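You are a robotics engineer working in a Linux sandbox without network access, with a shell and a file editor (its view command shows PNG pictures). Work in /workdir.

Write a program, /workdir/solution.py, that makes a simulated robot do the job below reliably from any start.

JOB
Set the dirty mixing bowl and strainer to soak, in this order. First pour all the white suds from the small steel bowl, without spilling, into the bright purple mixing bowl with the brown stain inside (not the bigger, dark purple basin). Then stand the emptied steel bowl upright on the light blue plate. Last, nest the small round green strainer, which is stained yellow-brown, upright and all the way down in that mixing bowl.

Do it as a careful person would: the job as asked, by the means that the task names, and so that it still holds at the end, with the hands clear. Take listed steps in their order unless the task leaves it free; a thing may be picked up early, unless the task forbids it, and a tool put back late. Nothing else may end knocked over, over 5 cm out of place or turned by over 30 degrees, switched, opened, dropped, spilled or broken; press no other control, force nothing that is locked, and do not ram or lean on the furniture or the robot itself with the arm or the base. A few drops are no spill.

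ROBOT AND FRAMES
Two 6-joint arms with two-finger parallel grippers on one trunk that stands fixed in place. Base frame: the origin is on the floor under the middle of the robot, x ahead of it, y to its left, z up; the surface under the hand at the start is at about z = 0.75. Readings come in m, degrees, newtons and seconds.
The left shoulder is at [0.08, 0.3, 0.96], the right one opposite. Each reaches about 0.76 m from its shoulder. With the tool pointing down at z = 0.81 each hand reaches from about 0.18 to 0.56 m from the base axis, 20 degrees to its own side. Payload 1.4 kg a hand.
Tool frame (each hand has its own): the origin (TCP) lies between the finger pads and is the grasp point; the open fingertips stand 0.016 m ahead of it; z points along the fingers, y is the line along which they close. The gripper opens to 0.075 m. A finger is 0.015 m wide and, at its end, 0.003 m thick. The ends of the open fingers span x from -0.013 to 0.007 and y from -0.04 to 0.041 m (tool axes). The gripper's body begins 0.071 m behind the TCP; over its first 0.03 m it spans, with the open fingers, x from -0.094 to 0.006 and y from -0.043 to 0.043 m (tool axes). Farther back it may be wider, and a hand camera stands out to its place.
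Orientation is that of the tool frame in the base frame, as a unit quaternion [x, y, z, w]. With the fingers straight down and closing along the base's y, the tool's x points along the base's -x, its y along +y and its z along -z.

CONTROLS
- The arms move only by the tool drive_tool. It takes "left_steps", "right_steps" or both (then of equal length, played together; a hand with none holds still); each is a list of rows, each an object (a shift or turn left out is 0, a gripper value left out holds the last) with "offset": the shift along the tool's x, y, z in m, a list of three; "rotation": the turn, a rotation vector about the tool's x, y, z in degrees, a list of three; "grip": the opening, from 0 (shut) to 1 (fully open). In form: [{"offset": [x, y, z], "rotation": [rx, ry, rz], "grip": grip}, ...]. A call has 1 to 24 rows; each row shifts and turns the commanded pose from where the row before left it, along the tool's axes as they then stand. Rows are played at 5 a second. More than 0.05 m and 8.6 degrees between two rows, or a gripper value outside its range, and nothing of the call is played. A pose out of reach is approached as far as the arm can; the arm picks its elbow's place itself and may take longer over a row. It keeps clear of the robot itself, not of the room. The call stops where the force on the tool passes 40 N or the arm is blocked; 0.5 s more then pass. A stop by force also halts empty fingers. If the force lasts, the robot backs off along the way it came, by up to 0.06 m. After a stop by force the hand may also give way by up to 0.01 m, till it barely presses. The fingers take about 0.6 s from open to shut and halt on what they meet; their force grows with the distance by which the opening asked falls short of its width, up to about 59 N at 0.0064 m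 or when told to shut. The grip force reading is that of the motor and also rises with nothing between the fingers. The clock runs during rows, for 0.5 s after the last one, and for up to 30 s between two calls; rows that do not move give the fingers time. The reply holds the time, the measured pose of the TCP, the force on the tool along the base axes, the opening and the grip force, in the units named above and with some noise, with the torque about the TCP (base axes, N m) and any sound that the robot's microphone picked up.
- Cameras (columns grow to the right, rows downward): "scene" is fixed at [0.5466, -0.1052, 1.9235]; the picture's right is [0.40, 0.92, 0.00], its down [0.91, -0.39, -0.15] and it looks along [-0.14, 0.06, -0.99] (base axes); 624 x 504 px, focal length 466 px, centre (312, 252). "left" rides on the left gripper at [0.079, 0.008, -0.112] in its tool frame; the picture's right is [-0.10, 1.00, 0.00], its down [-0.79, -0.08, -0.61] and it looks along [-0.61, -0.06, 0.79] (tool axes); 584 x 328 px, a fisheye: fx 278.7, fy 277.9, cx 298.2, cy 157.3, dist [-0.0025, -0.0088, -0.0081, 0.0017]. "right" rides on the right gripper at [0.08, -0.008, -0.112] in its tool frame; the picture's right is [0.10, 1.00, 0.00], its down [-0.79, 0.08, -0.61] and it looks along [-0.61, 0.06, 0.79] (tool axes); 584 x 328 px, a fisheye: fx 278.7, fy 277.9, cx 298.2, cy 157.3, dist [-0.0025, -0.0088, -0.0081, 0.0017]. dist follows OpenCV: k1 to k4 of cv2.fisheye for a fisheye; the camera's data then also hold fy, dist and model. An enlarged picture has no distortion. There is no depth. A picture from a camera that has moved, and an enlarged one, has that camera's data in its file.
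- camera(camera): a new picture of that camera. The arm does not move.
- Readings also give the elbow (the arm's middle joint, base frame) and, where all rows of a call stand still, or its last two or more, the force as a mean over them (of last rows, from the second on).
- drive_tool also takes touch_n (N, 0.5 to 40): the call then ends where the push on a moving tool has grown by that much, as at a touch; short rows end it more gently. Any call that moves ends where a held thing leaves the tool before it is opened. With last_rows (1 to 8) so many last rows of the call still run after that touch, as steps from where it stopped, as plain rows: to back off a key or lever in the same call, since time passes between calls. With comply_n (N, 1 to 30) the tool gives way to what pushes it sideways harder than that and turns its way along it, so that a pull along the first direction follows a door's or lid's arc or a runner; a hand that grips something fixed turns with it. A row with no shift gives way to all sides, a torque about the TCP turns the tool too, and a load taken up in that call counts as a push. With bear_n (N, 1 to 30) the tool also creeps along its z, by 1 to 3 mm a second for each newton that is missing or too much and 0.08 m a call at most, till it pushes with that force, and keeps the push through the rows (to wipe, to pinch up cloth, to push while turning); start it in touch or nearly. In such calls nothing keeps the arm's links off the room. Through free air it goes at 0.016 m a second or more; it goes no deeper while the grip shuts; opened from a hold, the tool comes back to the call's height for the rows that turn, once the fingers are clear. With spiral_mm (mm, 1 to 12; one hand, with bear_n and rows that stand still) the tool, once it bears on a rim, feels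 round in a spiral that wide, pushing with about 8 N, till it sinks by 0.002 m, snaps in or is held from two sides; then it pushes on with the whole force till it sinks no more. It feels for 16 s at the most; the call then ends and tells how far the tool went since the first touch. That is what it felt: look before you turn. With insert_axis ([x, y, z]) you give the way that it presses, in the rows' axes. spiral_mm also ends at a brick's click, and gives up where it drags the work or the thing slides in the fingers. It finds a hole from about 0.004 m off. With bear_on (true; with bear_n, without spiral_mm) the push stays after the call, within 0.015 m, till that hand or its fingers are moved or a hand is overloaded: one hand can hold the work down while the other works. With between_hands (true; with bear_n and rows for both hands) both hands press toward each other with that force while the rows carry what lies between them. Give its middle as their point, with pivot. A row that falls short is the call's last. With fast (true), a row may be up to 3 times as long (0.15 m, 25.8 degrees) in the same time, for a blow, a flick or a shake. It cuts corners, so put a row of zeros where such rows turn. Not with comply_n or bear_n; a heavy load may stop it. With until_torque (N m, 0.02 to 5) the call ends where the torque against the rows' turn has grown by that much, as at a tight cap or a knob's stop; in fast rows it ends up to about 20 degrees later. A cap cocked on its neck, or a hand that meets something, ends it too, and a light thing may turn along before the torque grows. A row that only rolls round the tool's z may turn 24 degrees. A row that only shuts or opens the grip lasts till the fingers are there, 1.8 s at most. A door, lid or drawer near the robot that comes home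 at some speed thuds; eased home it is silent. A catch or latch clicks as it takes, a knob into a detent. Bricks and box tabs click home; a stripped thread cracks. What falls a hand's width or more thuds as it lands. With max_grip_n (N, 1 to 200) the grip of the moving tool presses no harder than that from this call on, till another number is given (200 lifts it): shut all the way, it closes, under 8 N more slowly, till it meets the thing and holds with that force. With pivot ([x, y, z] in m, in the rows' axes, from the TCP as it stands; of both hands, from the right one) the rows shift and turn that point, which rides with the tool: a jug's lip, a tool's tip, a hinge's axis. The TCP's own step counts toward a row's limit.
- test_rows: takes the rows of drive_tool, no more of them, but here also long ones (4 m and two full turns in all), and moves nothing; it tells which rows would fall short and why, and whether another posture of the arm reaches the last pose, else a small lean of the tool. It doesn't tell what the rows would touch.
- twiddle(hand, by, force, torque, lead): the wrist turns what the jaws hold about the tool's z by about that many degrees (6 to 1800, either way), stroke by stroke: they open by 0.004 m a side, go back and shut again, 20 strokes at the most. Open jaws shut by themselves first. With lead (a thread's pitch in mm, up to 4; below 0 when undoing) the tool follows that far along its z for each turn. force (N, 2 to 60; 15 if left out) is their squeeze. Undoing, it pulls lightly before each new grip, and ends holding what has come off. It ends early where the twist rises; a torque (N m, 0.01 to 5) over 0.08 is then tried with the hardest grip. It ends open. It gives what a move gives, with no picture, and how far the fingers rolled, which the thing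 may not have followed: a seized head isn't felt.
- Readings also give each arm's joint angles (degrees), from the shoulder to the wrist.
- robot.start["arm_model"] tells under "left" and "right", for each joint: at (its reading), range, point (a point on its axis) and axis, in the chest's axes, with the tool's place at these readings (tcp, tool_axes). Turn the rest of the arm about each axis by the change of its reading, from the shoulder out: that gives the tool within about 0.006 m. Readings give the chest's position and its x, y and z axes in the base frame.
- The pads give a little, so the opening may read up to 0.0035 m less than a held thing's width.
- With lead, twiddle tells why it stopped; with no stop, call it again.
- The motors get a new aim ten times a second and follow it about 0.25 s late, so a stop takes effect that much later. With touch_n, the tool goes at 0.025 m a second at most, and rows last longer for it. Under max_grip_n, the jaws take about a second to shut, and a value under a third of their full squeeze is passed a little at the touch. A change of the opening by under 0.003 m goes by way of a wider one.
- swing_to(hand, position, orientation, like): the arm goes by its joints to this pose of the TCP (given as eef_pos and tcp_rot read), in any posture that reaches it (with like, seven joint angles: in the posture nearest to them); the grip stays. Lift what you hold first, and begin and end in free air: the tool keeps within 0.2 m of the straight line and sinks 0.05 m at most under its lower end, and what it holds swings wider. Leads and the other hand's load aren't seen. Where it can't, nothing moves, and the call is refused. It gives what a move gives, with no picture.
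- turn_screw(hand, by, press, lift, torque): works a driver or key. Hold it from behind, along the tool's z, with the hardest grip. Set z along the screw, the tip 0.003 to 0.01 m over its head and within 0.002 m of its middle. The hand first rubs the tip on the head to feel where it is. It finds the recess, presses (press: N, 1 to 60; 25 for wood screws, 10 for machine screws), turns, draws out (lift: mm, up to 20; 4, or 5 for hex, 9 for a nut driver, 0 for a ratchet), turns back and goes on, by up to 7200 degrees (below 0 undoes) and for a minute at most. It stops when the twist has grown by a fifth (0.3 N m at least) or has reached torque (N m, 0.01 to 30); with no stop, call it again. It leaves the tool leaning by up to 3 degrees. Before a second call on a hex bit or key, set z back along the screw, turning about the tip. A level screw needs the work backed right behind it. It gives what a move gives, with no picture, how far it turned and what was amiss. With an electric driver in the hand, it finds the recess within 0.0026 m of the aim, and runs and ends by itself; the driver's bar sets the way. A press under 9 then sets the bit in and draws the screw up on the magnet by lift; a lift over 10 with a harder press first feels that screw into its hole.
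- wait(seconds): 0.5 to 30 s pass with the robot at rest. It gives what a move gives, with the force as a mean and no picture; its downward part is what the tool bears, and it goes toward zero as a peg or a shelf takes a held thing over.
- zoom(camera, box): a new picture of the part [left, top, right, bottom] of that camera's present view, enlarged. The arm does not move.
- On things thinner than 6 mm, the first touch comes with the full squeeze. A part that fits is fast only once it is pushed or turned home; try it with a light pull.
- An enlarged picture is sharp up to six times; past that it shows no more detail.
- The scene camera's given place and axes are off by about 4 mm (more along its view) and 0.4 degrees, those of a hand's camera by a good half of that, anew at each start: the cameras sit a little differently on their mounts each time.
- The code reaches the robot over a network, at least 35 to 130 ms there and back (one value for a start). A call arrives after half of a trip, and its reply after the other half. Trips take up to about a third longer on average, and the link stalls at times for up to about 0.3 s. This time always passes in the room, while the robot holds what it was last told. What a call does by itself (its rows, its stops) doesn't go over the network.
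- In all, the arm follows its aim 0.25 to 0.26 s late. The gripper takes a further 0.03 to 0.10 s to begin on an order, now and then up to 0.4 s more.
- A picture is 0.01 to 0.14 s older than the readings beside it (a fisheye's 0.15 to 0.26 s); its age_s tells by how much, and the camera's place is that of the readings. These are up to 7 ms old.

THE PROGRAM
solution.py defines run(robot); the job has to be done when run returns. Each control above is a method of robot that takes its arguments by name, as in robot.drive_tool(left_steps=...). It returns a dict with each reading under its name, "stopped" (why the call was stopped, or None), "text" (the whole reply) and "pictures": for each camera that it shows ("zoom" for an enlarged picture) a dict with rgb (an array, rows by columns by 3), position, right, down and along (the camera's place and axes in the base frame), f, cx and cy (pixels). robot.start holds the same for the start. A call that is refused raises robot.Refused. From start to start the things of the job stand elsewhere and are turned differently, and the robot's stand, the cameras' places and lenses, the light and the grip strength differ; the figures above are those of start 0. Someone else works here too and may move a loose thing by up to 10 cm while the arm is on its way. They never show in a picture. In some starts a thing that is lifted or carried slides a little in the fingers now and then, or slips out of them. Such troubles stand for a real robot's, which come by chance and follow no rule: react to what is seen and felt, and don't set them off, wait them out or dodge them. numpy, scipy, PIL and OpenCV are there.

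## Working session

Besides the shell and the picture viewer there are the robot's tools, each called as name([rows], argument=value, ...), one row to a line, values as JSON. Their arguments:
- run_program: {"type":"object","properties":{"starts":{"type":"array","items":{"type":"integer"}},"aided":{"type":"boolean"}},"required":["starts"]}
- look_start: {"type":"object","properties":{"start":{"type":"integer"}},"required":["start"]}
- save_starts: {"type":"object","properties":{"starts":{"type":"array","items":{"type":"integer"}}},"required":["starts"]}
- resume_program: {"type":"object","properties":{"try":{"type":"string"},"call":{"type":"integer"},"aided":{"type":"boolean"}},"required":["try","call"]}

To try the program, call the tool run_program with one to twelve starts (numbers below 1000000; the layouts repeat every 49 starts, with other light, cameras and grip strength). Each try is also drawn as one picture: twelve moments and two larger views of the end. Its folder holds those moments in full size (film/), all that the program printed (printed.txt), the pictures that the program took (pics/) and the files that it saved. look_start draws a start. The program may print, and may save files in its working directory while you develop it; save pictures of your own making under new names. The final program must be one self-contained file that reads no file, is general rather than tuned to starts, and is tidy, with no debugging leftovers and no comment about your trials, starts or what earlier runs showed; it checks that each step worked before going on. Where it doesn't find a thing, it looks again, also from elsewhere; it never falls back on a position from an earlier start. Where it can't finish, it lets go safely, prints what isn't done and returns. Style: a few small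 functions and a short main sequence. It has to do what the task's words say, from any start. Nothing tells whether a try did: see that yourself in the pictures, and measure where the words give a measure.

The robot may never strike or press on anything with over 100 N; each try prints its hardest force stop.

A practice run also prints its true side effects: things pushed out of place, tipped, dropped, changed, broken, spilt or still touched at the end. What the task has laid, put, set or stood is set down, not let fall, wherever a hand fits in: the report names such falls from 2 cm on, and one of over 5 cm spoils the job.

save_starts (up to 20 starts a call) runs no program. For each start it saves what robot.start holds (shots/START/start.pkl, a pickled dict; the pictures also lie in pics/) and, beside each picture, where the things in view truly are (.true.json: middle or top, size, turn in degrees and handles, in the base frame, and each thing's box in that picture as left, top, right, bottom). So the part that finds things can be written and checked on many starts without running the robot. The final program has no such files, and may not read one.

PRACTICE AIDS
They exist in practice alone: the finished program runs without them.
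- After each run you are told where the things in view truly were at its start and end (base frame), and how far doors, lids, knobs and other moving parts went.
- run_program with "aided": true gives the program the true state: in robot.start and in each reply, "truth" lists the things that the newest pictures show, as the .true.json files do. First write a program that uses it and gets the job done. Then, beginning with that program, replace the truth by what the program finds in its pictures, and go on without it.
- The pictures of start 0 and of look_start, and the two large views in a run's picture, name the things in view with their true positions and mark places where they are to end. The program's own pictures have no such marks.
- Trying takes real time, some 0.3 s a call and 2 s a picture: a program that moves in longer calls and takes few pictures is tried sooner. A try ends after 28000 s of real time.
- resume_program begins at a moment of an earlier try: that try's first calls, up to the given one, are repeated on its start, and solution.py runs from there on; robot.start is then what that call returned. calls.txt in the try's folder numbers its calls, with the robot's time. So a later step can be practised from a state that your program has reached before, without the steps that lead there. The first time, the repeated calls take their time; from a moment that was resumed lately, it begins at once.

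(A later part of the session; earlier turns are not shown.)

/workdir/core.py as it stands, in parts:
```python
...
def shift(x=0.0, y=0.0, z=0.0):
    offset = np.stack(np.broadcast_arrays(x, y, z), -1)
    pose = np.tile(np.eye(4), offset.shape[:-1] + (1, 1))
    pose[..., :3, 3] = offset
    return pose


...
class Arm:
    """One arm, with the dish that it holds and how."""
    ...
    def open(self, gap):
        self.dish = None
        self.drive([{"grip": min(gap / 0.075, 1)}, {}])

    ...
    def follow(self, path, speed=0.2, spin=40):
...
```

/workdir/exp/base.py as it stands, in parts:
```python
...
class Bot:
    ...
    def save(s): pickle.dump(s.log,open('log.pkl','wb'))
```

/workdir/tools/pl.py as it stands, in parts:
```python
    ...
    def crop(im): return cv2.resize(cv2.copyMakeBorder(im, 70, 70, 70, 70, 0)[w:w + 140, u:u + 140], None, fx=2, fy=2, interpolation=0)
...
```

```bash
cd /workdir && cat src/e_job.py; cat exp/dbg.py
```

```text
# ---------------------------------------------------------------- keeping track of the counter

SPOTS = np.mgrid[-0.1:0.95:0.006, -0.7:0.7:0.006].reshape(2, -1).T
CLEAR_MATCH = {STEEL: 0.5, MIXING: 0.35, PLATE: 0.33, STRAINER: 0.4}
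FIRST_SIGHT = np.array([0.012, 0.012, 0.008, 3.5, 3.5])
NEXT_SIGHT = np.array([0.005, 0.005, 0.004, 1.5, 1.5])
FROM_ABOVE = np.array([0.012, 0.012, 0.002, 1.5, 1.5])
BELOW_LOAD = {PLATE: np.array([0.008, 0.008, 0.008, 3.5, 3.5]), MIXING: np.array([0.005, 0.005, 0.003, 1.2, 1.2])}
SLIDE = np.array([0.003, 0.006, 0.005, 6, 4])


class Bench:
    """The robot, its arms, and where the standing dishes were last seen."""

    def __init__(self, robot):
        self.robot = robot
        self.arms = [Arm(robot, hand) for hand in SIDE]
        self.dishes, self.taken_from = {}, {}
        self.emptied, self.misses = False, 0
        self.note(View(robot.start["pictures"]["scene"]), self.loose())

    def view(self, arm=None):
        """A new view from an arm's hand, or else from above."""
        camera, correction = (arm.hand, arm.pose @ inv(arm.reading)) if arm else ("scene", np.eye(4))
        return View(self.robot.camera(camera=camera)["pictures"][camera], correction)

    def holder(self, dish):
        return next((arm for arm in self.arms if arm.dish is dish), None)

    def loose(self):
        return [dish for dish in (STEEL, MIXING, PLATE, STRAINER) if not self.holder(dish)]

    def note(self, view, dishes):
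        """Note where the dishes stand in a view; return those that it does not show."""
        unseen = []
        for dish in dishes:
            pose, match = view.search(dish, SPOTS)
            if match > CLEAR_MATCH[dish]:
                self.dishes[dish] = pose[:2, 3]
            else:
                unseen.append(dish)
        return unseen

    def park(self, arm, swivel=0):
        """Fold an empty arm back, out of the scene camera's way."""
        goal = arm.linkage.tool_pose([swivel * SIDE[arm.hand], -58, 133, 43, 0, 0])
        if not arm.dish and apart(arm.pose, goal)[0] > 0.03:
            arm.travel(goal, self.dishes)

    def swing_aside(self, arm):
        """Swing an arm a little outward about its shoulder, which keeps its load level."""
        if arm.dish:
            axis = arm.linkage.shoulder
            angle = np.degrees(0.13 / np.linalg.norm((arm.pose - axis)[:2, 3])) * SIDE[arm.hand]
            arm.follow(axis @ turn(Z, np.linspace(0, angle, 6)) @ inv(axis) @ arm.pose, 0.1)

    def survey(self, *needed):
        """Find the needed dishes: from above with the arms aside, else with the hands' cameras."""
        for look, swivel in enumerate(np.roll([0, 50, 100], -(self.misses // 2))):
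            for arm in self.arms:
                self.park(arm, swivel)
                if look:
                    self.swing_aside(arm)
            view = self.view()
            needed = [dish for dish in self.note(view, self.loose()) if dish in needed]
            if not needed:
                return view
        for arm in [arm for arm in self.arms if not arm.dish]:
            for swivel in (60, 20, -20, -60):
                arm.travel(arm.linkage.tool_pose([swivel * SIDE[arm.hand], -10, 105, 80, 0, 0]), self.dishes)
                needed = self.note(self.view(arm), needed)
                if not needed:
                    break
            self.park(arm)
            if not needed:
                return view
        raise Mishap(f"the {needed[0].name} is not to be seen")

    def check_unmoved(self):
        """Look from above, and complain if a dish is no longer where the plan took it to be."""
        before, view = dict(self.dishes), self.view()
        self.note(view, self.loose())
        for dish, place in before.items():
            if np.linalg.norm(self.dishes[dish] - place) > 0.02:
                raise Mishap(f"the {dish.name} has been moved")
        return view

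    def line_up(self, arm, base):
        """Where the arm's readings must put its load to have it over a dish, as seen from above."""
        held = arm.dish_pose()
        seen, match = self.check_unmoved().fit(arm.dish, held, held[:3, 3], FROM_ABOVE)
        return self.dishes[base] + ((held - seen)[:2, 3] if match > 0.5 else 0)

    def check_hold(self, arm):
        """Measure anew how the dish lies in the fingers; return the view."""
        view = self.view(arm)
        pose, match = view.fit(arm.dish, arm.dish_pose(), arm.pose[:3, 3], SLIDE)
        if match > 0.35:
            hold = inv(pose) @ arm.pose
            arm.hold = turn(Z, -np.degrees(np.arctan2(hold[1, 3], hold[0, 3]))) @ hold
        return view


# ---------------------------------------------------------------- handling a dish

def sight(view, dish, guess, pivot, spread, least=0.42):
    """A dish's pose as a hand sees it, which takes out the errors of that arm's readings."""
    pose, match = view.fit(dish, guess, pivot[:3, 3], spread)
    if match < least:
        raise Mishap(f"the hand does not see the {dish.name} where it should be")
    return pose


def pinch(bench, arm, dish, pose, grasp, hold):
    """From in front of a dish, steer the open fingers onto its wall by the hand's camera and shut them."""
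    for back in (0.035, 0, 0, 0):
        goal = pose @ grasp
        if arm.linkage.arm_room(goal) < 0.5:
            goal[:3, :3] = arm.pose[:3, :3]
        if apart(arm.pose, goal)[0] < 0.004:
            break
        arm.move(goal @ shift(z=-back))
        pose = sight(bench.view(arm), dish, pose, arm.pose, NEXT_SIGHT)
    if apart(arm.pose, pose @ grasp)[0] > 0.008:
        raise Mishap(f"the fingers did not get to the {dish.name}")
    arm.shut(dish, hold)


def take(bench, dish, purpose, tips=(0, 10, 20, 30, 40)):
    """Have a dish in hand, lifted above the others; return the arm that holds it."""
    if bench.holder(dish):
        return bench.holder(dish)
    pose = standing(dish, bench.dishes[dish])
    options = grasps(bench.arms, dish, bench.dishes, purpose, np.array(tips))
    for arm, hold, grasp in options[3 * (bench.misses // 2):] or options:
        path = arm.routes(shift(z=0.02) @ pose @ grasp @ shift(z=-0.06), bench.dishes)[0]
        if arm.reaches([*path[::2], pose @ grasp]):
            break
    else:
        raise Mishap(f"no hand can get at the {dish.name}")
    arm.open(OPENING)
    arm.follow(path)
    bench.check_unmoved()
    pose = arm.calibrate(sight(bench.view(arm), dish, pose, arm.pose, FIRST_SIGHT), pose)
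    pinch(bench, arm, dish, pose, grasp, hold)
    bench.taken_from[dish] = bench.dishes.pop(dish)
    for height in (0.035, 0.095):
        arm.rise(height, bench.dishes)
        bench.check_hold(arm)
    return arm


def hand_over(bench, giver, taker):
    """Pass the steel bowl from one hand to the other."""
    bowl, hold = meeting(giver, taker, bench.dishes)
    giver.travel(bowl @ giver.hold, bench.dishes)
    bench.check_hold(giver)
    bowl, grasp = giver.dish_pose(), turn(Z, 180) @ hold
    taker.open(0.04)
    taker.travel(bowl @ grasp @ shift(z=-0.075), bench.dishes)
    pinch(bench, taker, STEEL, sight(bench.view(taker), STEEL, bowl, taker.pose, FIRST_SIGHT), grasp, hold)
    giver.open(0.03)
    giver.follow([giver.pose @ shift(z=-0.07)], 0.08)
    bench.park(giver)
    bench.check_hold(taker)


def let_go(bench, arm, place, gap):
    """Open the fingers to the gap that there is room for, and wider while drawing them out."""
    bench.dishes[arm.dish] = place
    arm.open(gap)
    out = np.linspace(0, 1, 9)
    rows = arm.rows_through(shift(z=0.015 * out) @ arm.pose @ shift(z=-0.035 * out))
    gaps = np.interp(out[1:], [0.5, 1], [gap, 0.025])
    arm.drive([{**row, "grip": wider / 0.075} for row, wider in zip(rows, gaps)] + [{}])


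def set_down(bench, arm, base, heights, gap):
    """Lower the held dish onto its base by the hand's camera, let go and draw back."""
    dish = arm.dish
    poses, score = placings_on(arm, dish, base, arm.hold[None], bench.dishes)
    yaw = np.argmax(score[0])
    if score[0, yaw] <= 0:
        raise Mishap(f"the {arm.hand} hand cannot get at the {base.name}")
    arm.travel(shift(z=base.height + 0.035) @ poses[0, yaw], bench.dishes)
    view = bench.check_hold(arm)
    pose = standing(base, bench.line_up(arm, base))
    for look, height in enumerate(heights):
        if look < 2:
            pose = sight(view, base, pose, arm.dish_pose(), BELOW_LOAD[base] / (1 + look), 0.1)
        goal = seat(dish, base) @ YAWS[yaw] @ arm.hold
        goal[2, 3] = max(goal[2, 3], 0) + 0.002 + height
        arm.move(pose @ goal, 0.05, tries=2)
        view = bench.check_hold(arm)
    let_go(bench, arm, bench.dishes[base], gap)
    arm.rise(0.05, bench.dishes)


def put_back(bench, arm):
    """Set the held dish down on the counter where it was taken from."""
    place = bench.taken_from[arm.dish]
    poses, score = placings(arm, standing(arm.dish, place), arm.hold[None], bench.dishes, 0.12)
    goal = poses[0, np.argmax(score[0])]
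    arm.follow_one_of(arm.routes(shift(z=0.12) @ goal, bench.dishes, level=True), 0.1, 30)
    arm.move(goal, tries=2)
    let_go(bench, arm, place, 0.025)
    arm.rise(0.05, bench.dishes)


def back_off(bench):
    """After a mishap: draw empty hands back from the dishes, and hold loads upright and high."""
    for arm in sorted(bench.arms, key=lambda arm: bool(arm.dish)):
        if arm.dish:
            height = COUNTER + MIXING.height + arm.dish.height + 0.03 - arm.pose[2, 3]
            if height > 0.01:
                arm.rise(height, bench.dishes)
            arm.follow([levelled(arm.pose, arm.hold)], 0.08, 25)
        elif arm.pose[2, 3] < 1.03:
            arm.open(max(arm.gap, 0.02))
            arm.follow_one_of([[arm.pose @ shift(z=-back)] for back in (0.05, 0.025, 0)], 0.08)
            arm.rise(0.04, bench.dishes)


# ---------------------------------------------------------------- the job

def bring_to_pour(bench, arm, place):
    """Carry the steel bowl, level, to where it can be tipped over `place`; return the tool's path for that."""
    paths, (score,) = pours(arm, arm.hold[None], {**bench.dishes, MIXING: place}, POUR_TILTS)
    paths = paths @ arm.hold
    score -= 0.001 * apart(arm.pose, paths[:, 0])[1]
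    ways = np.argsort(-score)[:12]
    carries = [arm.routes(paths[way, 0], bench.dishes, level=True) for way in ways]
    free = [arm.room_along(carry[0], bench.dishes).min() for carry in carries]
    best = np.argmax(np.minimum(score[ways], free) + score[ways])
    arm.follow_one_of(carries[best], 0.1, 30)
    bench.check_hold(arm)
    return paths[ways[best]]


def pour_suds(bench):
    bench.survey(STEEL, MIXING)
    arm = take(bench, STEEL, lambda arm, holds: pours(arm, holds, bench.dishes, POUR_TILTS[::4])[1].max(-1), [0])
    bring_to_pour(bench, arm, bench.dishes[MIXING])
    path = bring_to_pour(bench, arm, bench.line_up(arm, MIXING))
    bench.check_unmoved()
    arm.follow(path[:11], 0.06, 14)
    arm.follow(path[11:], 0.06, 18)
    arm.read(bench.robot.wait(seconds=2))
    bench.check_hold(arm)
    bench.emptied = arm.dish_pose()[2, 2] < np.cos(np.radians(88))
    arm.follow(path[-2::-1])


def suds_are_poured(bench):
    """The steel bowl was tipped right over, and from above white covers the mixing bowl's stain."""
    for _ in range(3 if bench.emptied else 0):
        view = bench.survey(MIXING)
        floor = carried(shift(*bench.dishes[MIXING], COUNTER + 0.015), np.vstack([RING * 0.02, RING * 0.04]))
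        saturation, value = view.sample(np.dstack([view.saturation, view.value]), *view.pixels(floor)).T
        white, stain = np.mean((saturation < 0.2) & (value > 0.6)), np.mean((saturation > 0.25) & (value > 0.3))
        print('white', white, 'stain', stain)
        if white > max(stain, 0.15):
            return True
        for arm in bench.arms:
            bench.swing_aside(arm)
    return False


def stand_on_plate(bench):
    def placing(arm, holds):
        return placings_on(arm, STEEL, PLATE, holds, bench.dishes)[1].max(-1)

    arm = take(bench, STEEL, lambda arm, holds: np.maximum(placing(arm, holds), 0.5))
    other = next(other for other in bench.arms if other is not arm)
    if placing(arm, arm.hold[None])[0] < min(0.95, placing(other, holds_for(STEEL, other)[0]).max() - 0.03):
        hand_over(bench, arm, other)
        arm = other
    set_down(bench, arm, PLATE, (0.03, 0.012, 0), 0.025)


def nest_strainer(bench):
    arm = take(bench, STRAINER, lambda arm, holds: placings_on(arm, STRAINER, MIXING, holds, bench.dishes)[1].max(-1))
    set_down(bench, arm, MIXING, (0.07, 0.025, 0.01, 0), 0.008)


def rests_on(bench, dish, base, within):
    """With the hands clear, the dish shows a level, round rim over the middle of its base."""
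    bench.survey(dish, base)
    return not bench.holder(dish) and np.linalg.norm(bench.dishes[dish] - bench.dishes[base]) < within


STEPS = [
    ("pour the suds into the mixing bowl", pour_suds, suds_are_poured),
    ("stand the steel bowl on the plate", stand_on_plate, lambda bench: rests_on(bench, STEEL, PLATE, 0.028)),
    ("nest the strainer in the mixing bowl", nest_strainer, lambda bench: rests_on(bench, STRAINER, MIXING, 0.012)),
]


def attempt(bench, action, *arguments):
    """What the action returns, or False after a mishap."""
    try:
        return action(bench, *arguments)
    except (Mishap, bench.robot.Refused) as mishap:
        print(f"Mishap: {mishap}")
        if action is not back_off:
            attempt(bench, back_off)
        return False


def accomplish(bench, step, is_done):
    for bench.misses in range(7):
        if attempt(bench, is_done):
            return True
        attempt(bench, step)
    return attempt(bench, is_done)


def run(robot):
    bench = Bench(robot)
    for arm in bench.arms:
        attempt(bench, lambda bench: arm.rise(0.05, bench.dishes))
    for index, (_, step, is_done) in enumerate(STEPS):
        if not accomplish(bench, step, is_done):
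            for arm in bench.arms:
                if arm.dish:
                    attempt(bench, put_back, arm)
            print("Not done:", "; ".join(name for name, _, _ in STEPS[index:]))
            return
    print("Done.")


# ======== diagnostics (practice only)
import pickle, sys, traceback
np.set_printoptions(precision=3, suppress=True, linewidth=200)
_N = {'sauce bowl': 'steel', 'mixing bowl': 'mix', 'deep plate': 'plate', 'deep strainer': 'str'}
_LOG = []; _T = {}; _OUT = []; _S = {'t': 0, 'n': 0}
_print = print
def _w(s): _OUT.append(f"{_S['n']:3d} {_S['t']:6.1f} {s}")
def print(*a):
    s = ' '.join(str(x) for x in a); _w('## ' + s); _print(f"[{_S['t']:.0f}]", s)
def _who():
    f = sys._getframe(2); o = []
    while f:
        n = f.f_code.co_name
        if f.f_code.co_filename == _who.__code__.co_filename and not n.startswith(('_', '<')) and n not in ('run', 'drive', 'follow', 'view', 'attempt', 'accomplish', 'follow_one_of', 'note', 'reaches'): o.append(n)
        f = f.f_back
    return '/'.join(o[::-1])
class _Robot:
    def __init__(s, r): s.r = r; s.start = r.start; s.Refused = r.Refused; s.cmd = {h: Arm(r, h).pose for h in SIDE}
    def __getattr__(s, name):
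        def _call(**k):
            r = getattr(s.r, name)(**k); _S['n'] += 1; _S['t'] = r.get('clock', _S['t']); o = ''
            for t in r.get('truth', []):
                if t['name'] in _N:
                    v = (t['centre'], t['tilt'])
                    if _T.get(t['name']) != v: o += f" {_N[t['name']]}={v[0]}/{v[1]}"
                    _T[t['name']] = v
            if name == 'drive_tool':
                h = 'left' if 'left_steps' in k else 'right'
                p = shift(*r[h + '_eef_pos']); p[:3, :3] = Rotation.from_quat(r[h + '_tcp_rot']).as_matrix()
                extra = [l for l in r['text'].split('\n') if not l.startswith(('left_', 'right_', 'chest', 'clock', 'stops so far')) and 'joints allow' not in l]
                for row in k[h + '_steps']:
                    d = shift(*row.get('offset', (0, 0, 0))); d[:3, :3] = Rotation.from_rotvec(row.get('rotation', (0, 0, 0)), degrees=True).as_matrix(); s.cmd[h] = s.cmd[h] @ d
                if r['stopped']: s.cmd[h] = p.copy()
                o = f" lag={(1000 * (s.cmd[h] - p)[:3, 3]).round().astype(int)}/{Rotation.from_matrix(s.cmd[h][:3, :3] @ p[:3, :3].T).as_rotvec(degrees=True).round().astype(int)}" + o
                _w(f"{_who()} {h[0]} n={len(k[h + '_steps'])} p={p[:3, 3]} q={Linkage(h).joints_for(p)[0].round().astype(int)} g={r[h + '_finger_gap']} F={np.linalg.norm(r[h + '_ft_force']):.0f}{o} {extra or ''}")
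                if extra: _print(f"[{_S['t']:.0f}]", _who(), extra)
            elif name == 'test_rows':
                if 'short' in r['text']: _w(f"{_who()} TEST {r['text'][:150]}")
            elif o: _w(f"{_who()} {name}{o}")
            return r
        return _call
_fit = View.fit
def _fit2(self, dish, guess, pivot, spread, *a, **k):
    T, m = _fit(self, dish, guess, pivot, spread, *a, **k)
    who = _who()
    if not hasattr(self, 'idx'): self.idx = len(_LOG); _LOG.append(dict(pic=dict(self.camera, position=self.place[:3, 3], right=self.place[:3, 0], down=self.place[:3, 1], along=self.place[:3, 2]), n=_S['n'], t=_S['t'], who=who, truth=dict(_T), fits=[]))
    _LOG[self.idx]['fits'].append(dict(dish=dish.name, guess=guess, pivot=pivot, spread=spread, pose=T, match=m, who=who))
    D = inv(guess) @ T; tcp = inv(T) @ np.r_[pivot, 1]
    if 'search' in who: _w(f"    {who} {dish.name} {m:.2f} {T[:2, 3]}")
    else: _w(f"    #{self.idx} {who.split('/')[-1]} {dish.name} {m:.2f} d={(1000 * D[:3, 3]).round()} dn={np.degrees(D[:2, 2]).round()} n={np.degrees(T[:2, 2]).round()} tcp r={1000 * np.hypot(*tcp[:2]):.0f} z={1000 * tcp[2]:.0f}")
    return T, m
View.fit = _fit2
_cal = Arm.calibrate
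def _cal2(self, *a):
    r = _cal(self, *a); _w(f"    calibrated {self.hand} {self.linkage.errors[3:].round(1)} n={np.degrees(r[:2, 2]).round(1)} dz={1000 * (r - a[1])[2, 3]:.0f}"); return r
Arm.calibrate = _cal2
_run = run
def run(robot):
    try: _run(_Robot(robot))
    finally:
        pickle.dump(_LOG, open('log.pkl', 'wb')); open('trace.txt', 'w').write('\n'.join(_OUT) + '\n')
```

```bash
cd /workdir && ls runs/016_start41 && cut -c1-260 runs/016_start41/trace.txt | head -70; cat runs/016_start41/printed.txt | head -30; cat runs/016_start41/calls.txt | head -40 | cut -c1-200
```

```text
calls.txt
film
film.png
log.pkl
pics
printed.txt
solution.py
trace.txt
  0    0.0     search steel bowl 0.68 [ 0.139 -0.471]
  0    0.0     search mixing bowl 0.67 [ 0.299 -0.289]
  0    0.0     search plate 0.76 [ 0.532 -0.086]
  0    0.0     search strainer 0.88 [ 0.581 -0.389]
  2    3.4 rise l n=10 p=[0.282 0.377 0.923] q=[ 23 -36 148  29 -14  33] g=0.0752 F=2 lag=[2 1 3]/[0 0 0] 
  4    6.0 rise r n=10 p=[ 0.277 -0.377  0.921] q=[-24 -36 148  31  15 -34] g=0.0752 F=4 lag=[1 0 2]/[0 0 0] 
  6    8.3 pour_suds/survey/park/travel l n=8 p=[0.272 0.301 1.071] q=[  2 -57 133  43  -2   1] g=0.0752 F=3 lag=[-1 -1  2]/[0 0 0] 
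  8   10.5 pour_suds/survey/park/travel r n=8 p=[ 0.27  -0.3    1.069] q=[ -1 -58 133  43   2  -1] g=0.0752 F=3 lag=[-1  0  3]/[0 0 0] 
  9   10.5     pour_suds/survey/search steel bowl 0.68 [ 0.139 -0.471]
  9   10.5     pour_suds/survey/search mixing bowl 0.79 [ 0.299 -0.29 ]
  9   10.5     pour_suds/survey/search plate 0.76 [ 0.532 -0.086]
  9   10.5     pour_suds/survey/search strainer 0.88 [ 0.581 -0.389]
 11   12.6 pour_suds/take/open r n=2 p=[ 0.27  -0.301  1.069] q=[ -1 -58 133  43   1   0] g=0.0448 F=3 lag=[-1  0  3]/[0 0 0] 
 12   16.5 pour_suds/take r n=17 p=[ 0.097 -0.524  0.853] q=[-95  11 126  57  33 -84] g=0.0448 F=3 lag=[ 1 -1  0]/[ 0 -1  0] steel=[0.136, -0.476, 0.774]/2 
 13   16.5     pour_suds/take/check_unmoved/search steel bowl 0.45 [ 0.139 -0.472]
 13   16.5     pour_suds/take/check_unmoved/search mixing bowl 0.97 [ 0.298 -0.289]
 13   16.5     pour_suds/take/check_unmoved/search plate 0.76 [ 0.532 -0.086]
 13   16.5     pour_suds/take/check_unmoved/search strainer 0.88 [ 0.581 -0.389]
 14   16.5     #3 sight steel bowl 0.79 d=[-11. -18.  -2.] dn=[-1.  6.] n=[-1.  6.] tcp r=51 z=55
 14   16.5     calibrated right [ 4.5 -1.6  1.4] n=[0.1 0.2] dz=1
 15   19.7 pour_suds/take/pinch/move r n=7 p=[ 0.099 -0.536  0.816] q=[-95  14 132  43  35 -85] g=0.0448 F=1 lag=[ 1  1 -2]/[ 0 -1  0] 
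 16   19.7     #4 sight steel bowl 0.70 d=[ 2. -3. -0.] dn=[ 0. -0.] n=[0. 0.] tcp r=57 z=16
 17   21.8 pour_suds/take/pinch/move r n=7 p=[ 0.121 -0.531  0.785] q=[-91  18 136  32  36 -80] g=0.0448 F=1 lag=[3 0 0]/[0 0 0] 
 18   21.8     #5 sight steel bowl 0.76 d=[ 4. -0. -1.] dn=[ 1. -1.] n=[ 1. -1.] tcp r=46 z=-14
 19   23.1 pour_suds/take/pinch/move r n=3 p=[ 0.128 -0.53   0.785] q=[-89  18 136  31  36 -78] g=0.0448 F=1 lag=[ 1 -1  0]/[0 0 0] 
 20   23.1     #6 sight steel bowl 0.79 d=[-1. -1.  0.] dn=[0. 0.] n=[ 1. -1.] tcp r=43 z=-15
 21   24.6 pour_suds/take/pinch/shut r n=2 p=[ 0.123 -0.532  0.785] q=[-89  18 135  33  35 -80] g=0.006 F=8 lag=[6 0 0]/[ 1 -1 -2] steel=[0.135, -0.476, 0.775]/3 
 23   26.9 pour_suds/take/rise r n=8 p=[ 0.123 -0.583  0.813] q=[-89  23 120  44  35 -79] g=0.0048 F=3 lag=[ 3 -1  6]/[ 0 -1 -1] steel=[0.14, -0.528, 0.801]/1 
 24   26.9     #7 check_hold steel bowl 0.63 d=[2. 1. 3.] dn=[2. 1.] n=[ 2. -3.] tcp r=44 z=-16
 26   29.9 pour_suds/take/rise r n=11 p=[ 0.121 -0.584  0.907] q=[-90  13 108  65  35 -79] g=0.0048 F=3 lag=[3 0 7]/[ 0 -1 -1] steel=[0.137, -0.53, 0.895]/1 
 27   29.9     #8 check_hold steel bowl 0.63 d=[-0. -1. -1.] dn=[0. 1.] n=[ 3. -4.] tcp r=44 z=-15
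 29   35.3 pour_suds/bring_to_pour r n=23 p=[ 0.323 -0.403  0.923] q=[-36   0 120  52  38 -62] g=0.0048 F=4 lag=[1 2 3]/[0 0 0] steel=[0.302, -0.361, 0.909]/5 
 30   35.3     #9 check_hold steel bowl 0.65 d=[-6.  4. -1.] dn=[-1. -2.] n=[-3. -0.] tcp r=50 z=-14
 31   35.3     pour_suds/line_up/check_unmoved/search mixing bowl 0.67 [ 0.299 -0.288]
 31   35.3     pour_suds/line_up/check_unmoved/search plate 0.76 [ 0.532 -0.086]
 31   35.3     pour_suds/line_up/check_unmoved/search strainer 0.88 [ 0.581 -0.389]
 31   35.3     #10 line_up steel bowl 0.50 d=[-14.  11.   0.] dn=[ 1. -1.] n=[-3. -1.] tcp r=18 z=-0
 33   38.3 pour_suds/bring_to_pour r n=6 p=[ 0.321 -0.42   0.92 ] q=[-38   6 114  59  36 -72] g=0.0048 F=0 lag=[-1  1 -2]/[1 0 0] steel=[0.298, -0.379, 0.908]/4 
 34   38.3     #11 check_hold steel bowl 0.63 d=[-1.  3. -0.] dn=[ 0. -0.] n=[-1. -0.] tcp r=51 z=-14
 35   38.3     pour_suds/check_unmoved/search mixing bowl 0.70 [ 0.299 -0.288]
 35   38.3     pour_suds/check_unmoved/search plate 0.76 [ 0.532 -0.086]
 35   38.3     pour_suds/check_unmoved/search strainer 0.88 [ 0.581 -0.389]
 36   44.7 pour_suds r n=24 p=[ 0.319 -0.392  0.951] q=[ -7 -14 127  45  -9 -48] g=0.0048 F=2 lag=[2 0 2]/[ 0 -1  0] steel=[0.293, -0.371, 0.918]/45 
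 37   46.3 pour_suds r n=5 p=[ 0.318 -0.385  0.953] q=[ -2 -14 128  44 -15 -45] g=0.0048 F=3 lag=[ 2 -1  2]/[ 0 -1  0] steel=[0.293, -0.368, 0.918]/50 
 38   51.2 pour_suds r n=22 p=[ 0.304 -0.311  0.955] q=[ 34  20 119  73 -63  10] g=0.0044 F=4 lag=[3 0 3]/[-1  0  1] steel=[0.287, -0.324, 0.926]/99 
 40   53.8     #13 check_hold steel bowl 0.72 d=[-4.  3. -3.] dn=[2. 1.] n=[ 3. 57.] tcp r=55 z=-10
 41   58.8 pour_suds r n=20 p=[ 0.321 -0.421  0.918] q=[-37   6 113  59  34 -71] g=0.0044 F=4 lag=[2 0 1]/[1 0 0] steel=[0.297, -0.381, 0.906]/4 
 42   58.8     suds_are_poured/survey/search mixing bowl 0.68 [ 0.299 -0.288]
 42   58.8     suds_are_poured/survey/search plate 0.76 [ 0.532 -0.086]
 42   58.8     suds_are_poured/survey/search strainer 0.88 [ 0.58  -0.389]
 42   58.8 ## white 0.7 stain 0.0
 43   58.8     rests_on/survey/search mixing bowl 0.68 [ 0.299 -0.288]
 43   58.8     rests_on/survey/search plate 0.76 [ 0.532 -0.086]
 43   58.8     rests_on/survey/search strainer 0.88 [ 0.581 -0.389]
 45   64.6 stand_on_plate/set_down/travel r n=19 p=[ 0.478 -0.107  0.872] q=[ 29  27 100  29 -27  75] g=0.0044 F=1 lag=[3 3 1]/[ 0 -1  0] steel=[0.508, -0.083, 0.859]/3 
 46   64.6     #16 check_hold steel bowl 0.71 d=[ 1. -4.  1.] dn=[-0.  1.] n=[ 1. -1.] tcp r=55 z=-11
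 47   64.6     stand_on_plate/set_down/line_up/check_unmoved/search mixing bowl 0.97 [ 0.299 -0.289]
 47   64.6     stand_on_plate/set_down/line_up/check_unmoved/search plate 0.65 [ 0.532 -0.086]
 47   64.6     stand_on_plate/set_down/line_up/check_unmoved/search strainer 0.88 [ 0.581 -0.389]
 47   64.6     #17 line_up steel bowl 0.63 d=[  1. -11.  -0.] dn=[0. 0.] n=[ 1. -1.] tcp r=11 z=0
 47   64.6     #16 sight plate 0.36 d=[-7.  1. -6.] dn=[ 0. -0.] n=[ 0. -0.] tcp r=11 z=98
 48   68.2 stand_on_plate/set_down/move r n=9 p=[ 0.481 -0.11   0.827] q=[ 30  32 103  23 -29  80] g=0.0044 F=2 lag=[ 2  1 -1]/[0 0 0] steel=[0.514, -0.09, 0.815]/2 
 49   69.4 stand_on_plate/set_down/move r n=3 p=[ 0.481 -0.112  0.826] q=[ 29  32 103  22 -29  80] g=0.0044 F=1 lag=[ 1  0 -3]/[0 0 0] steel=[0.514, -0.09, 0.814]/2 
 50   69.4     #18 check_hold steel bowl 0.72 d=[1. 0. 1.] dn=[-0.  0.] n=[ 1. -1.] tcp r=54 z=-11
 50   69.4     #18 sight plate 0.42 d=[-1. -1.  0.] dn=[-1.  0.] n=[-0. -0.] tcp r=3 z=54
 51   71.2 stand_on_plate/set_down/move r n=5 p=[ 0.479 -0.113  0.807] q=[ 30  34 106  18 -29  80] g=0.0044 F=2 lag=[ 1  0 -4]/[0 0 0] steel=[0.512, -0.092, 0.795]/2 
 52   71.2     #19 check_hold steel bowl 0.72 d=[ 1. -1. -0.] dn=[-0. -0.] n=[0. 0.] tcp r=54 z=-11
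 53   72.8 stand_on_plate/set_down/move r n=4 p=[ 0.48  -0.113  0.793] q=[ 30  36 107  15 -30  80] g=0.0044 F=2 lag=[ 1  0 -2]/[0 0 0] steel=[0.513, -0.092, 0.781]/1 
 54   72.8     #20 check_hold steel bowl 0.75 d=[-1.  0. -0.] dn=[1. 0.] n=[-1. -1.] tcp r=55 z=-11
 55   74.1 stand_on_plate/set_down/let_go/open r n=2 p=[ 0.481 -0.112  0.794] q=[ 30  36 107  14 -30  80] g=0.0248 F=2 lag=[ 0  0 -3]/[0 0 0] steel=[0.512, -0.092, 0.777]/0 
[59] white 0.7 stain 0.0
[92] Mishap: the hand does not see the strainer where it should be
[151] Done.
1 0.9 s test_rows
2 3.4 s drive_tool
3 3.5 s test_rows
4 6.0 s drive_tool
5 6.1 s test_rows
6 8.3 s drive_tool
7 8.3 s test_rows
8 10.5 s drive_tool
9 10.5 s camera
10 11.4 s test_rows
11 12.6 s drive_tool
12 16.5 s drive_tool
13 16.7 s camera
14 17.6 s camera
15 19.7 s drive_tool
16 19.7 s camera
17 21.8 s drive_tool
18 21.9 s camera
19 23.1 s drive_tool
20 23.2 s camera
21 24.6 s drive_tool
22 24.7 s test_rows
23 26.9 s drive_tool
24 26.9 s camera
25 27.1 s test_rows
26 29.9 s drive_tool
27 29.9 s camera
28 30.1 s test_rows
29 35.3 s drive_tool
30 35.3 s camera
31 35.5 s camera
32 36.5 s test_rows
33 38.3 s drive_tool
34 38.4 s camera
35 38.5 s camera
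36 44.7 s drive_tool
37 46.3 s drive_tool
38 51.2 s drive_tool
39 53.8 s wait
40 54.1 s camera
```

```bash
cd /workdir && ls runs/016_start41/film runs/016_start41/pics | head -80
```

```text
runs/016_start41/film:
00_0s.png
01_17s.png
02_35s.png
03_45s.png
04_59s.png
05_65s.png
06_82s.png
07_89s.png
08_101s.png
09_114s.png
10_142s.png
11_151s.png

runs/016_start41/pics:
000_left.json
000_left.png
000_right.json
000_right.png
000_scene.json
000_scene.png
010_scene.json
010_scene.png
015_scene.json
015_scene.png
016_right.json
016_right.png
018_right.json
018_right.png
021_right.json
021_right.png
023_right.json
023_right.png
028_right.json
028_right.png
031_right.json
031_right.png
035_right.json
035_right.png
036_scene.json
036_scene.png
039_right.json
039_right.png
040_scene.json
040_scene.png
047_right.json
047_right.png
050_scene.json
050_scene.png
051_scene.json
051_scene.png
055_right.json
055_right.png
056_scene.json
056_scene.png
059_right.json
059_right.png
062_right.json
062_right.png
064_right.json
064_right.png
073_scene.json
073_scene.png
074_scene.json
074_scene.png
079_scene.json
079_scene.png
080_right.json
080_right.png
082_right.json
082_right.png
092_scene.json
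092_scene.png
097_scene.json
097_scene.png
098_right.json
098_right.png
101_right.json
101_right.png
105_right.json
```

```bash
cd /workdir && python3 -c "
from PIL import Image
fs=['021_right','023_right','028_right','031_right','035_right']
ims=[Image.open(f'runs/016_start41/pics/{f}.png').convert('RGB') for f in fs]
sc=Image.open('runs/016_start41/pics/036_scene.png').convert('RGB').crop((0,0,312,252)).resize((584,472)).crop((0,60,584,388))
ims.append(sc)
W=Image.new('RGB',(584*2,328*3))
for i,m in enumerate(ims): W.paste(m,((i%2)*584,(i//2)*328))
W.save('view/s41.png')"
```

```text
(no output)
```

View /workdir/view/s41.png

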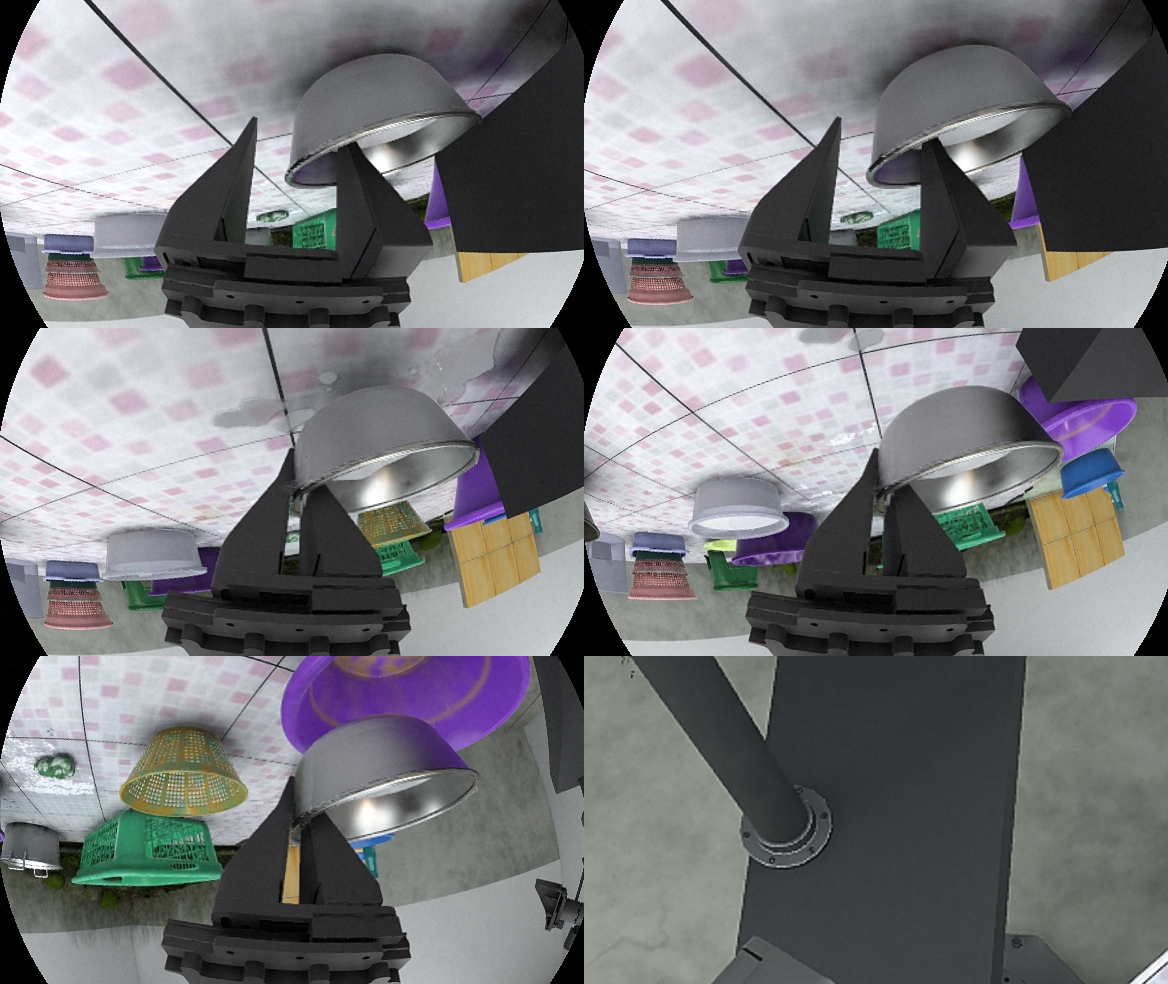

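```bash
cd /workdir && cat > exp/slosh.py <<'EOF'

def run(robot):
    arm = Arm(robot, 'right')
    MODE = '@MODE@'
    if MODE == 'none':
        robot.wait(seconds=2); return
    if MODE == 'same':
        s = 0.035*np.array([.3,.65,1]); arm.follow(shift(0, -1.5*s, s) @ arm.pose, 0.08)
    if MODE == 'curved':
        p = np.linspace(0,1,7)[1:]; arm.follow(shift(0, -1.5*0.035*p**2, 0.035*p) @ arm.pose, 0.08)
    if MODE == 'slow':
        s = 0.035*np.array([.3,.65,1]); arm.follow(shift(0, -1.5*s, s) @ arm.pose, 0.035)
    if MODE == 'both':
        p = np.linspace(0,1,7)[1:]; arm.follow(shift(0, -1.5*0.035*p**2, 0.035*p) @ arm.pose, 0.035)
    robot.wait(seconds=2)
EOF
cat > tools/slosh.sh <<'EOF'
#!/bin/bash
cd /workdir; (cat core.py; sed "s/@MODE@/$1/" exp/slosh.py) > solution.py
EOF
chmod +x tools/slosh.sh; tools/slosh.sh none
```

```text
(no output)
```

resume_program(try="016_start41", call=21, aided=true)

```text
start 41: the program ran to its end; ended at 27 s after 1 calls; force stops 0; side effects: sauce bowl is still touched; picture: runs/017_start41/film.png
truly, at the start (base frame, m): sauce bowl middle [0.135, -0.476, 0.774], turned -122.0 degrees; mixing bowl middle [0.292, -0.292, 0.799], turned 144.0 degrees; deep plate middle [0.522, -0.088, 0.765], turned -33.0 degrees; deep strainer middle [0.573, -0.389, 0.792], turned -135.0 degrees; purple bowl top [0.292, -0.292, 0.754], turned 144.0 degrees
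truly, at the end (base frame, m): sauce bowl middle [0.135, -0.476, 0.775], turned -129.0 degrees; mixing bowl middle [0.292, -0.292, 0.799], turned 144.0 degrees; deep plate middle [0.522, -0.088, 0.765], turned -33.0 degrees; deep strainer middle [0.573, -0.389, 0.792], turned -135.0 degrees; purple bowl top [0.292, -0.292, 0.754], turned 144.0 degrees
```

```bash
cd /workdir && tools/slosh.sh same
```

```text
(no output)
```

resume_program(try="016_start41", call=21, aided=true)

```text
start 41: the program ran to its end; ended at 29 s after 2 calls; force stops 0; side effects: sauce bowl is still touched; something was spilt; picture: runs/018_start41/film.png
truly, at the start (base frame, m): sauce bowl middle [0.135, -0.476, 0.774], turned -122.0 degrees; mixing bowl middle [0.292, -0.292, 0.799], turned 144.0 degrees; deep plate middle [0.522, -0.088, 0.765], turned -33.0 degrees; deep strainer middle [0.573, -0.389, 0.792], turned -135.0 degrees; purple bowl top [0.292, -0.292, 0.754], turned 144.0 degrees
truly, at the end (base frame, m): sauce bowl middle [0.139, -0.529, 0.802], turned -133.0 degrees; mixing bowl middle [0.292, -0.292, 0.799], turned 144.0 degrees; deep plate middle [0.522, -0.088, 0.765], turned -33.0 degrees; deep strainer middle [0.573, -0.389, 0.792], turned -135.0 degrees; purple bowl top [0.292, -0.292, 0.754], turned 144.0 degrees; soap tub middle [0.475, -0.854, 0.787], turned -135.0 degrees
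```

```bash
cd /workdir && tools/slosh.sh curved
```

```text
(no output)
```

resume_program(try="016_start41", call=21, aided=true)

```text
start 41: the program ran to its end; ended at 29 s after 2 calls; force stops 0; side effects: sauce bowl is still touched; picture: runs/019_start41/film.png
truly, at the start (base frame, m): sauce bowl middle [0.135, -0.476, 0.774], turned -122.0 degrees; mixing bowl middle [0.292, -0.292, 0.799], turned 144.0 degrees; deep plate middle [0.522, -0.088, 0.765], turned -33.0 degrees; deep strainer middle [0.573, -0.389, 0.792], turned -135.0 degrees; purple bowl top [0.292, -0.292, 0.754], turned 144.0 degrees
truly, at the end (base frame, m): sauce bowl middle [0.139, -0.531, 0.804], turned -132.0 degrees; mixing bowl middle [0.292, -0.292, 0.799], turned 144.0 degrees; deep plate middle [0.522, -0.088, 0.765], turned -33.0 degrees; deep strainer middle [0.573, -0.389, 0.792], turned -135.0 degrees; purple bowl top [0.292, -0.292, 0.754], turned 144.0 degrees; soap tub middle [0.475, -0.854, 0.787], turned -135.0 degrees
```

```bash
cd /workdir && tools/slosh.sh slow
```

```text
(no output)
```

resume_program(try="016_start41", call=21, aided=true)

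```text
start 41: the program ran to its end; ended at 31 s after 2 calls; force stops 0; side effects: sauce bowl is still touched; something was spilt; picture: runs/020_start41/film.png
truly, at the start (base frame, m): sauce bowl middle [0.135, -0.476, 0.774], turned -122.0 degrees; mixing bowl middle [0.292, -0.292, 0.799], turned 144.0 degrees; deep plate middle [0.522, -0.088, 0.765], turned -33.0 degrees; deep strainer middle [0.573, -0.389, 0.792], turned -135.0 degrees; purple bowl top [0.292, -0.292, 0.754], turned 144.0 degrees
truly, at the end (base frame, m): sauce bowl middle [0.142, -0.529, 0.804], turned -135.0 degrees; mixing bowl middle [0.292, -0.292, 0.799], turned 144.0 degrees; deep plate middle [0.522, -0.088, 0.765], turned -33.0 degrees; deep strainer middle [0.573, -0.389, 0.792], turned -135.0 degrees; purple bowl top [0.292, -0.292, 0.754], turned 144.0 degrees; soap tub middle [0.475, -0.854, 0.787], turned -135.0 degrees
```

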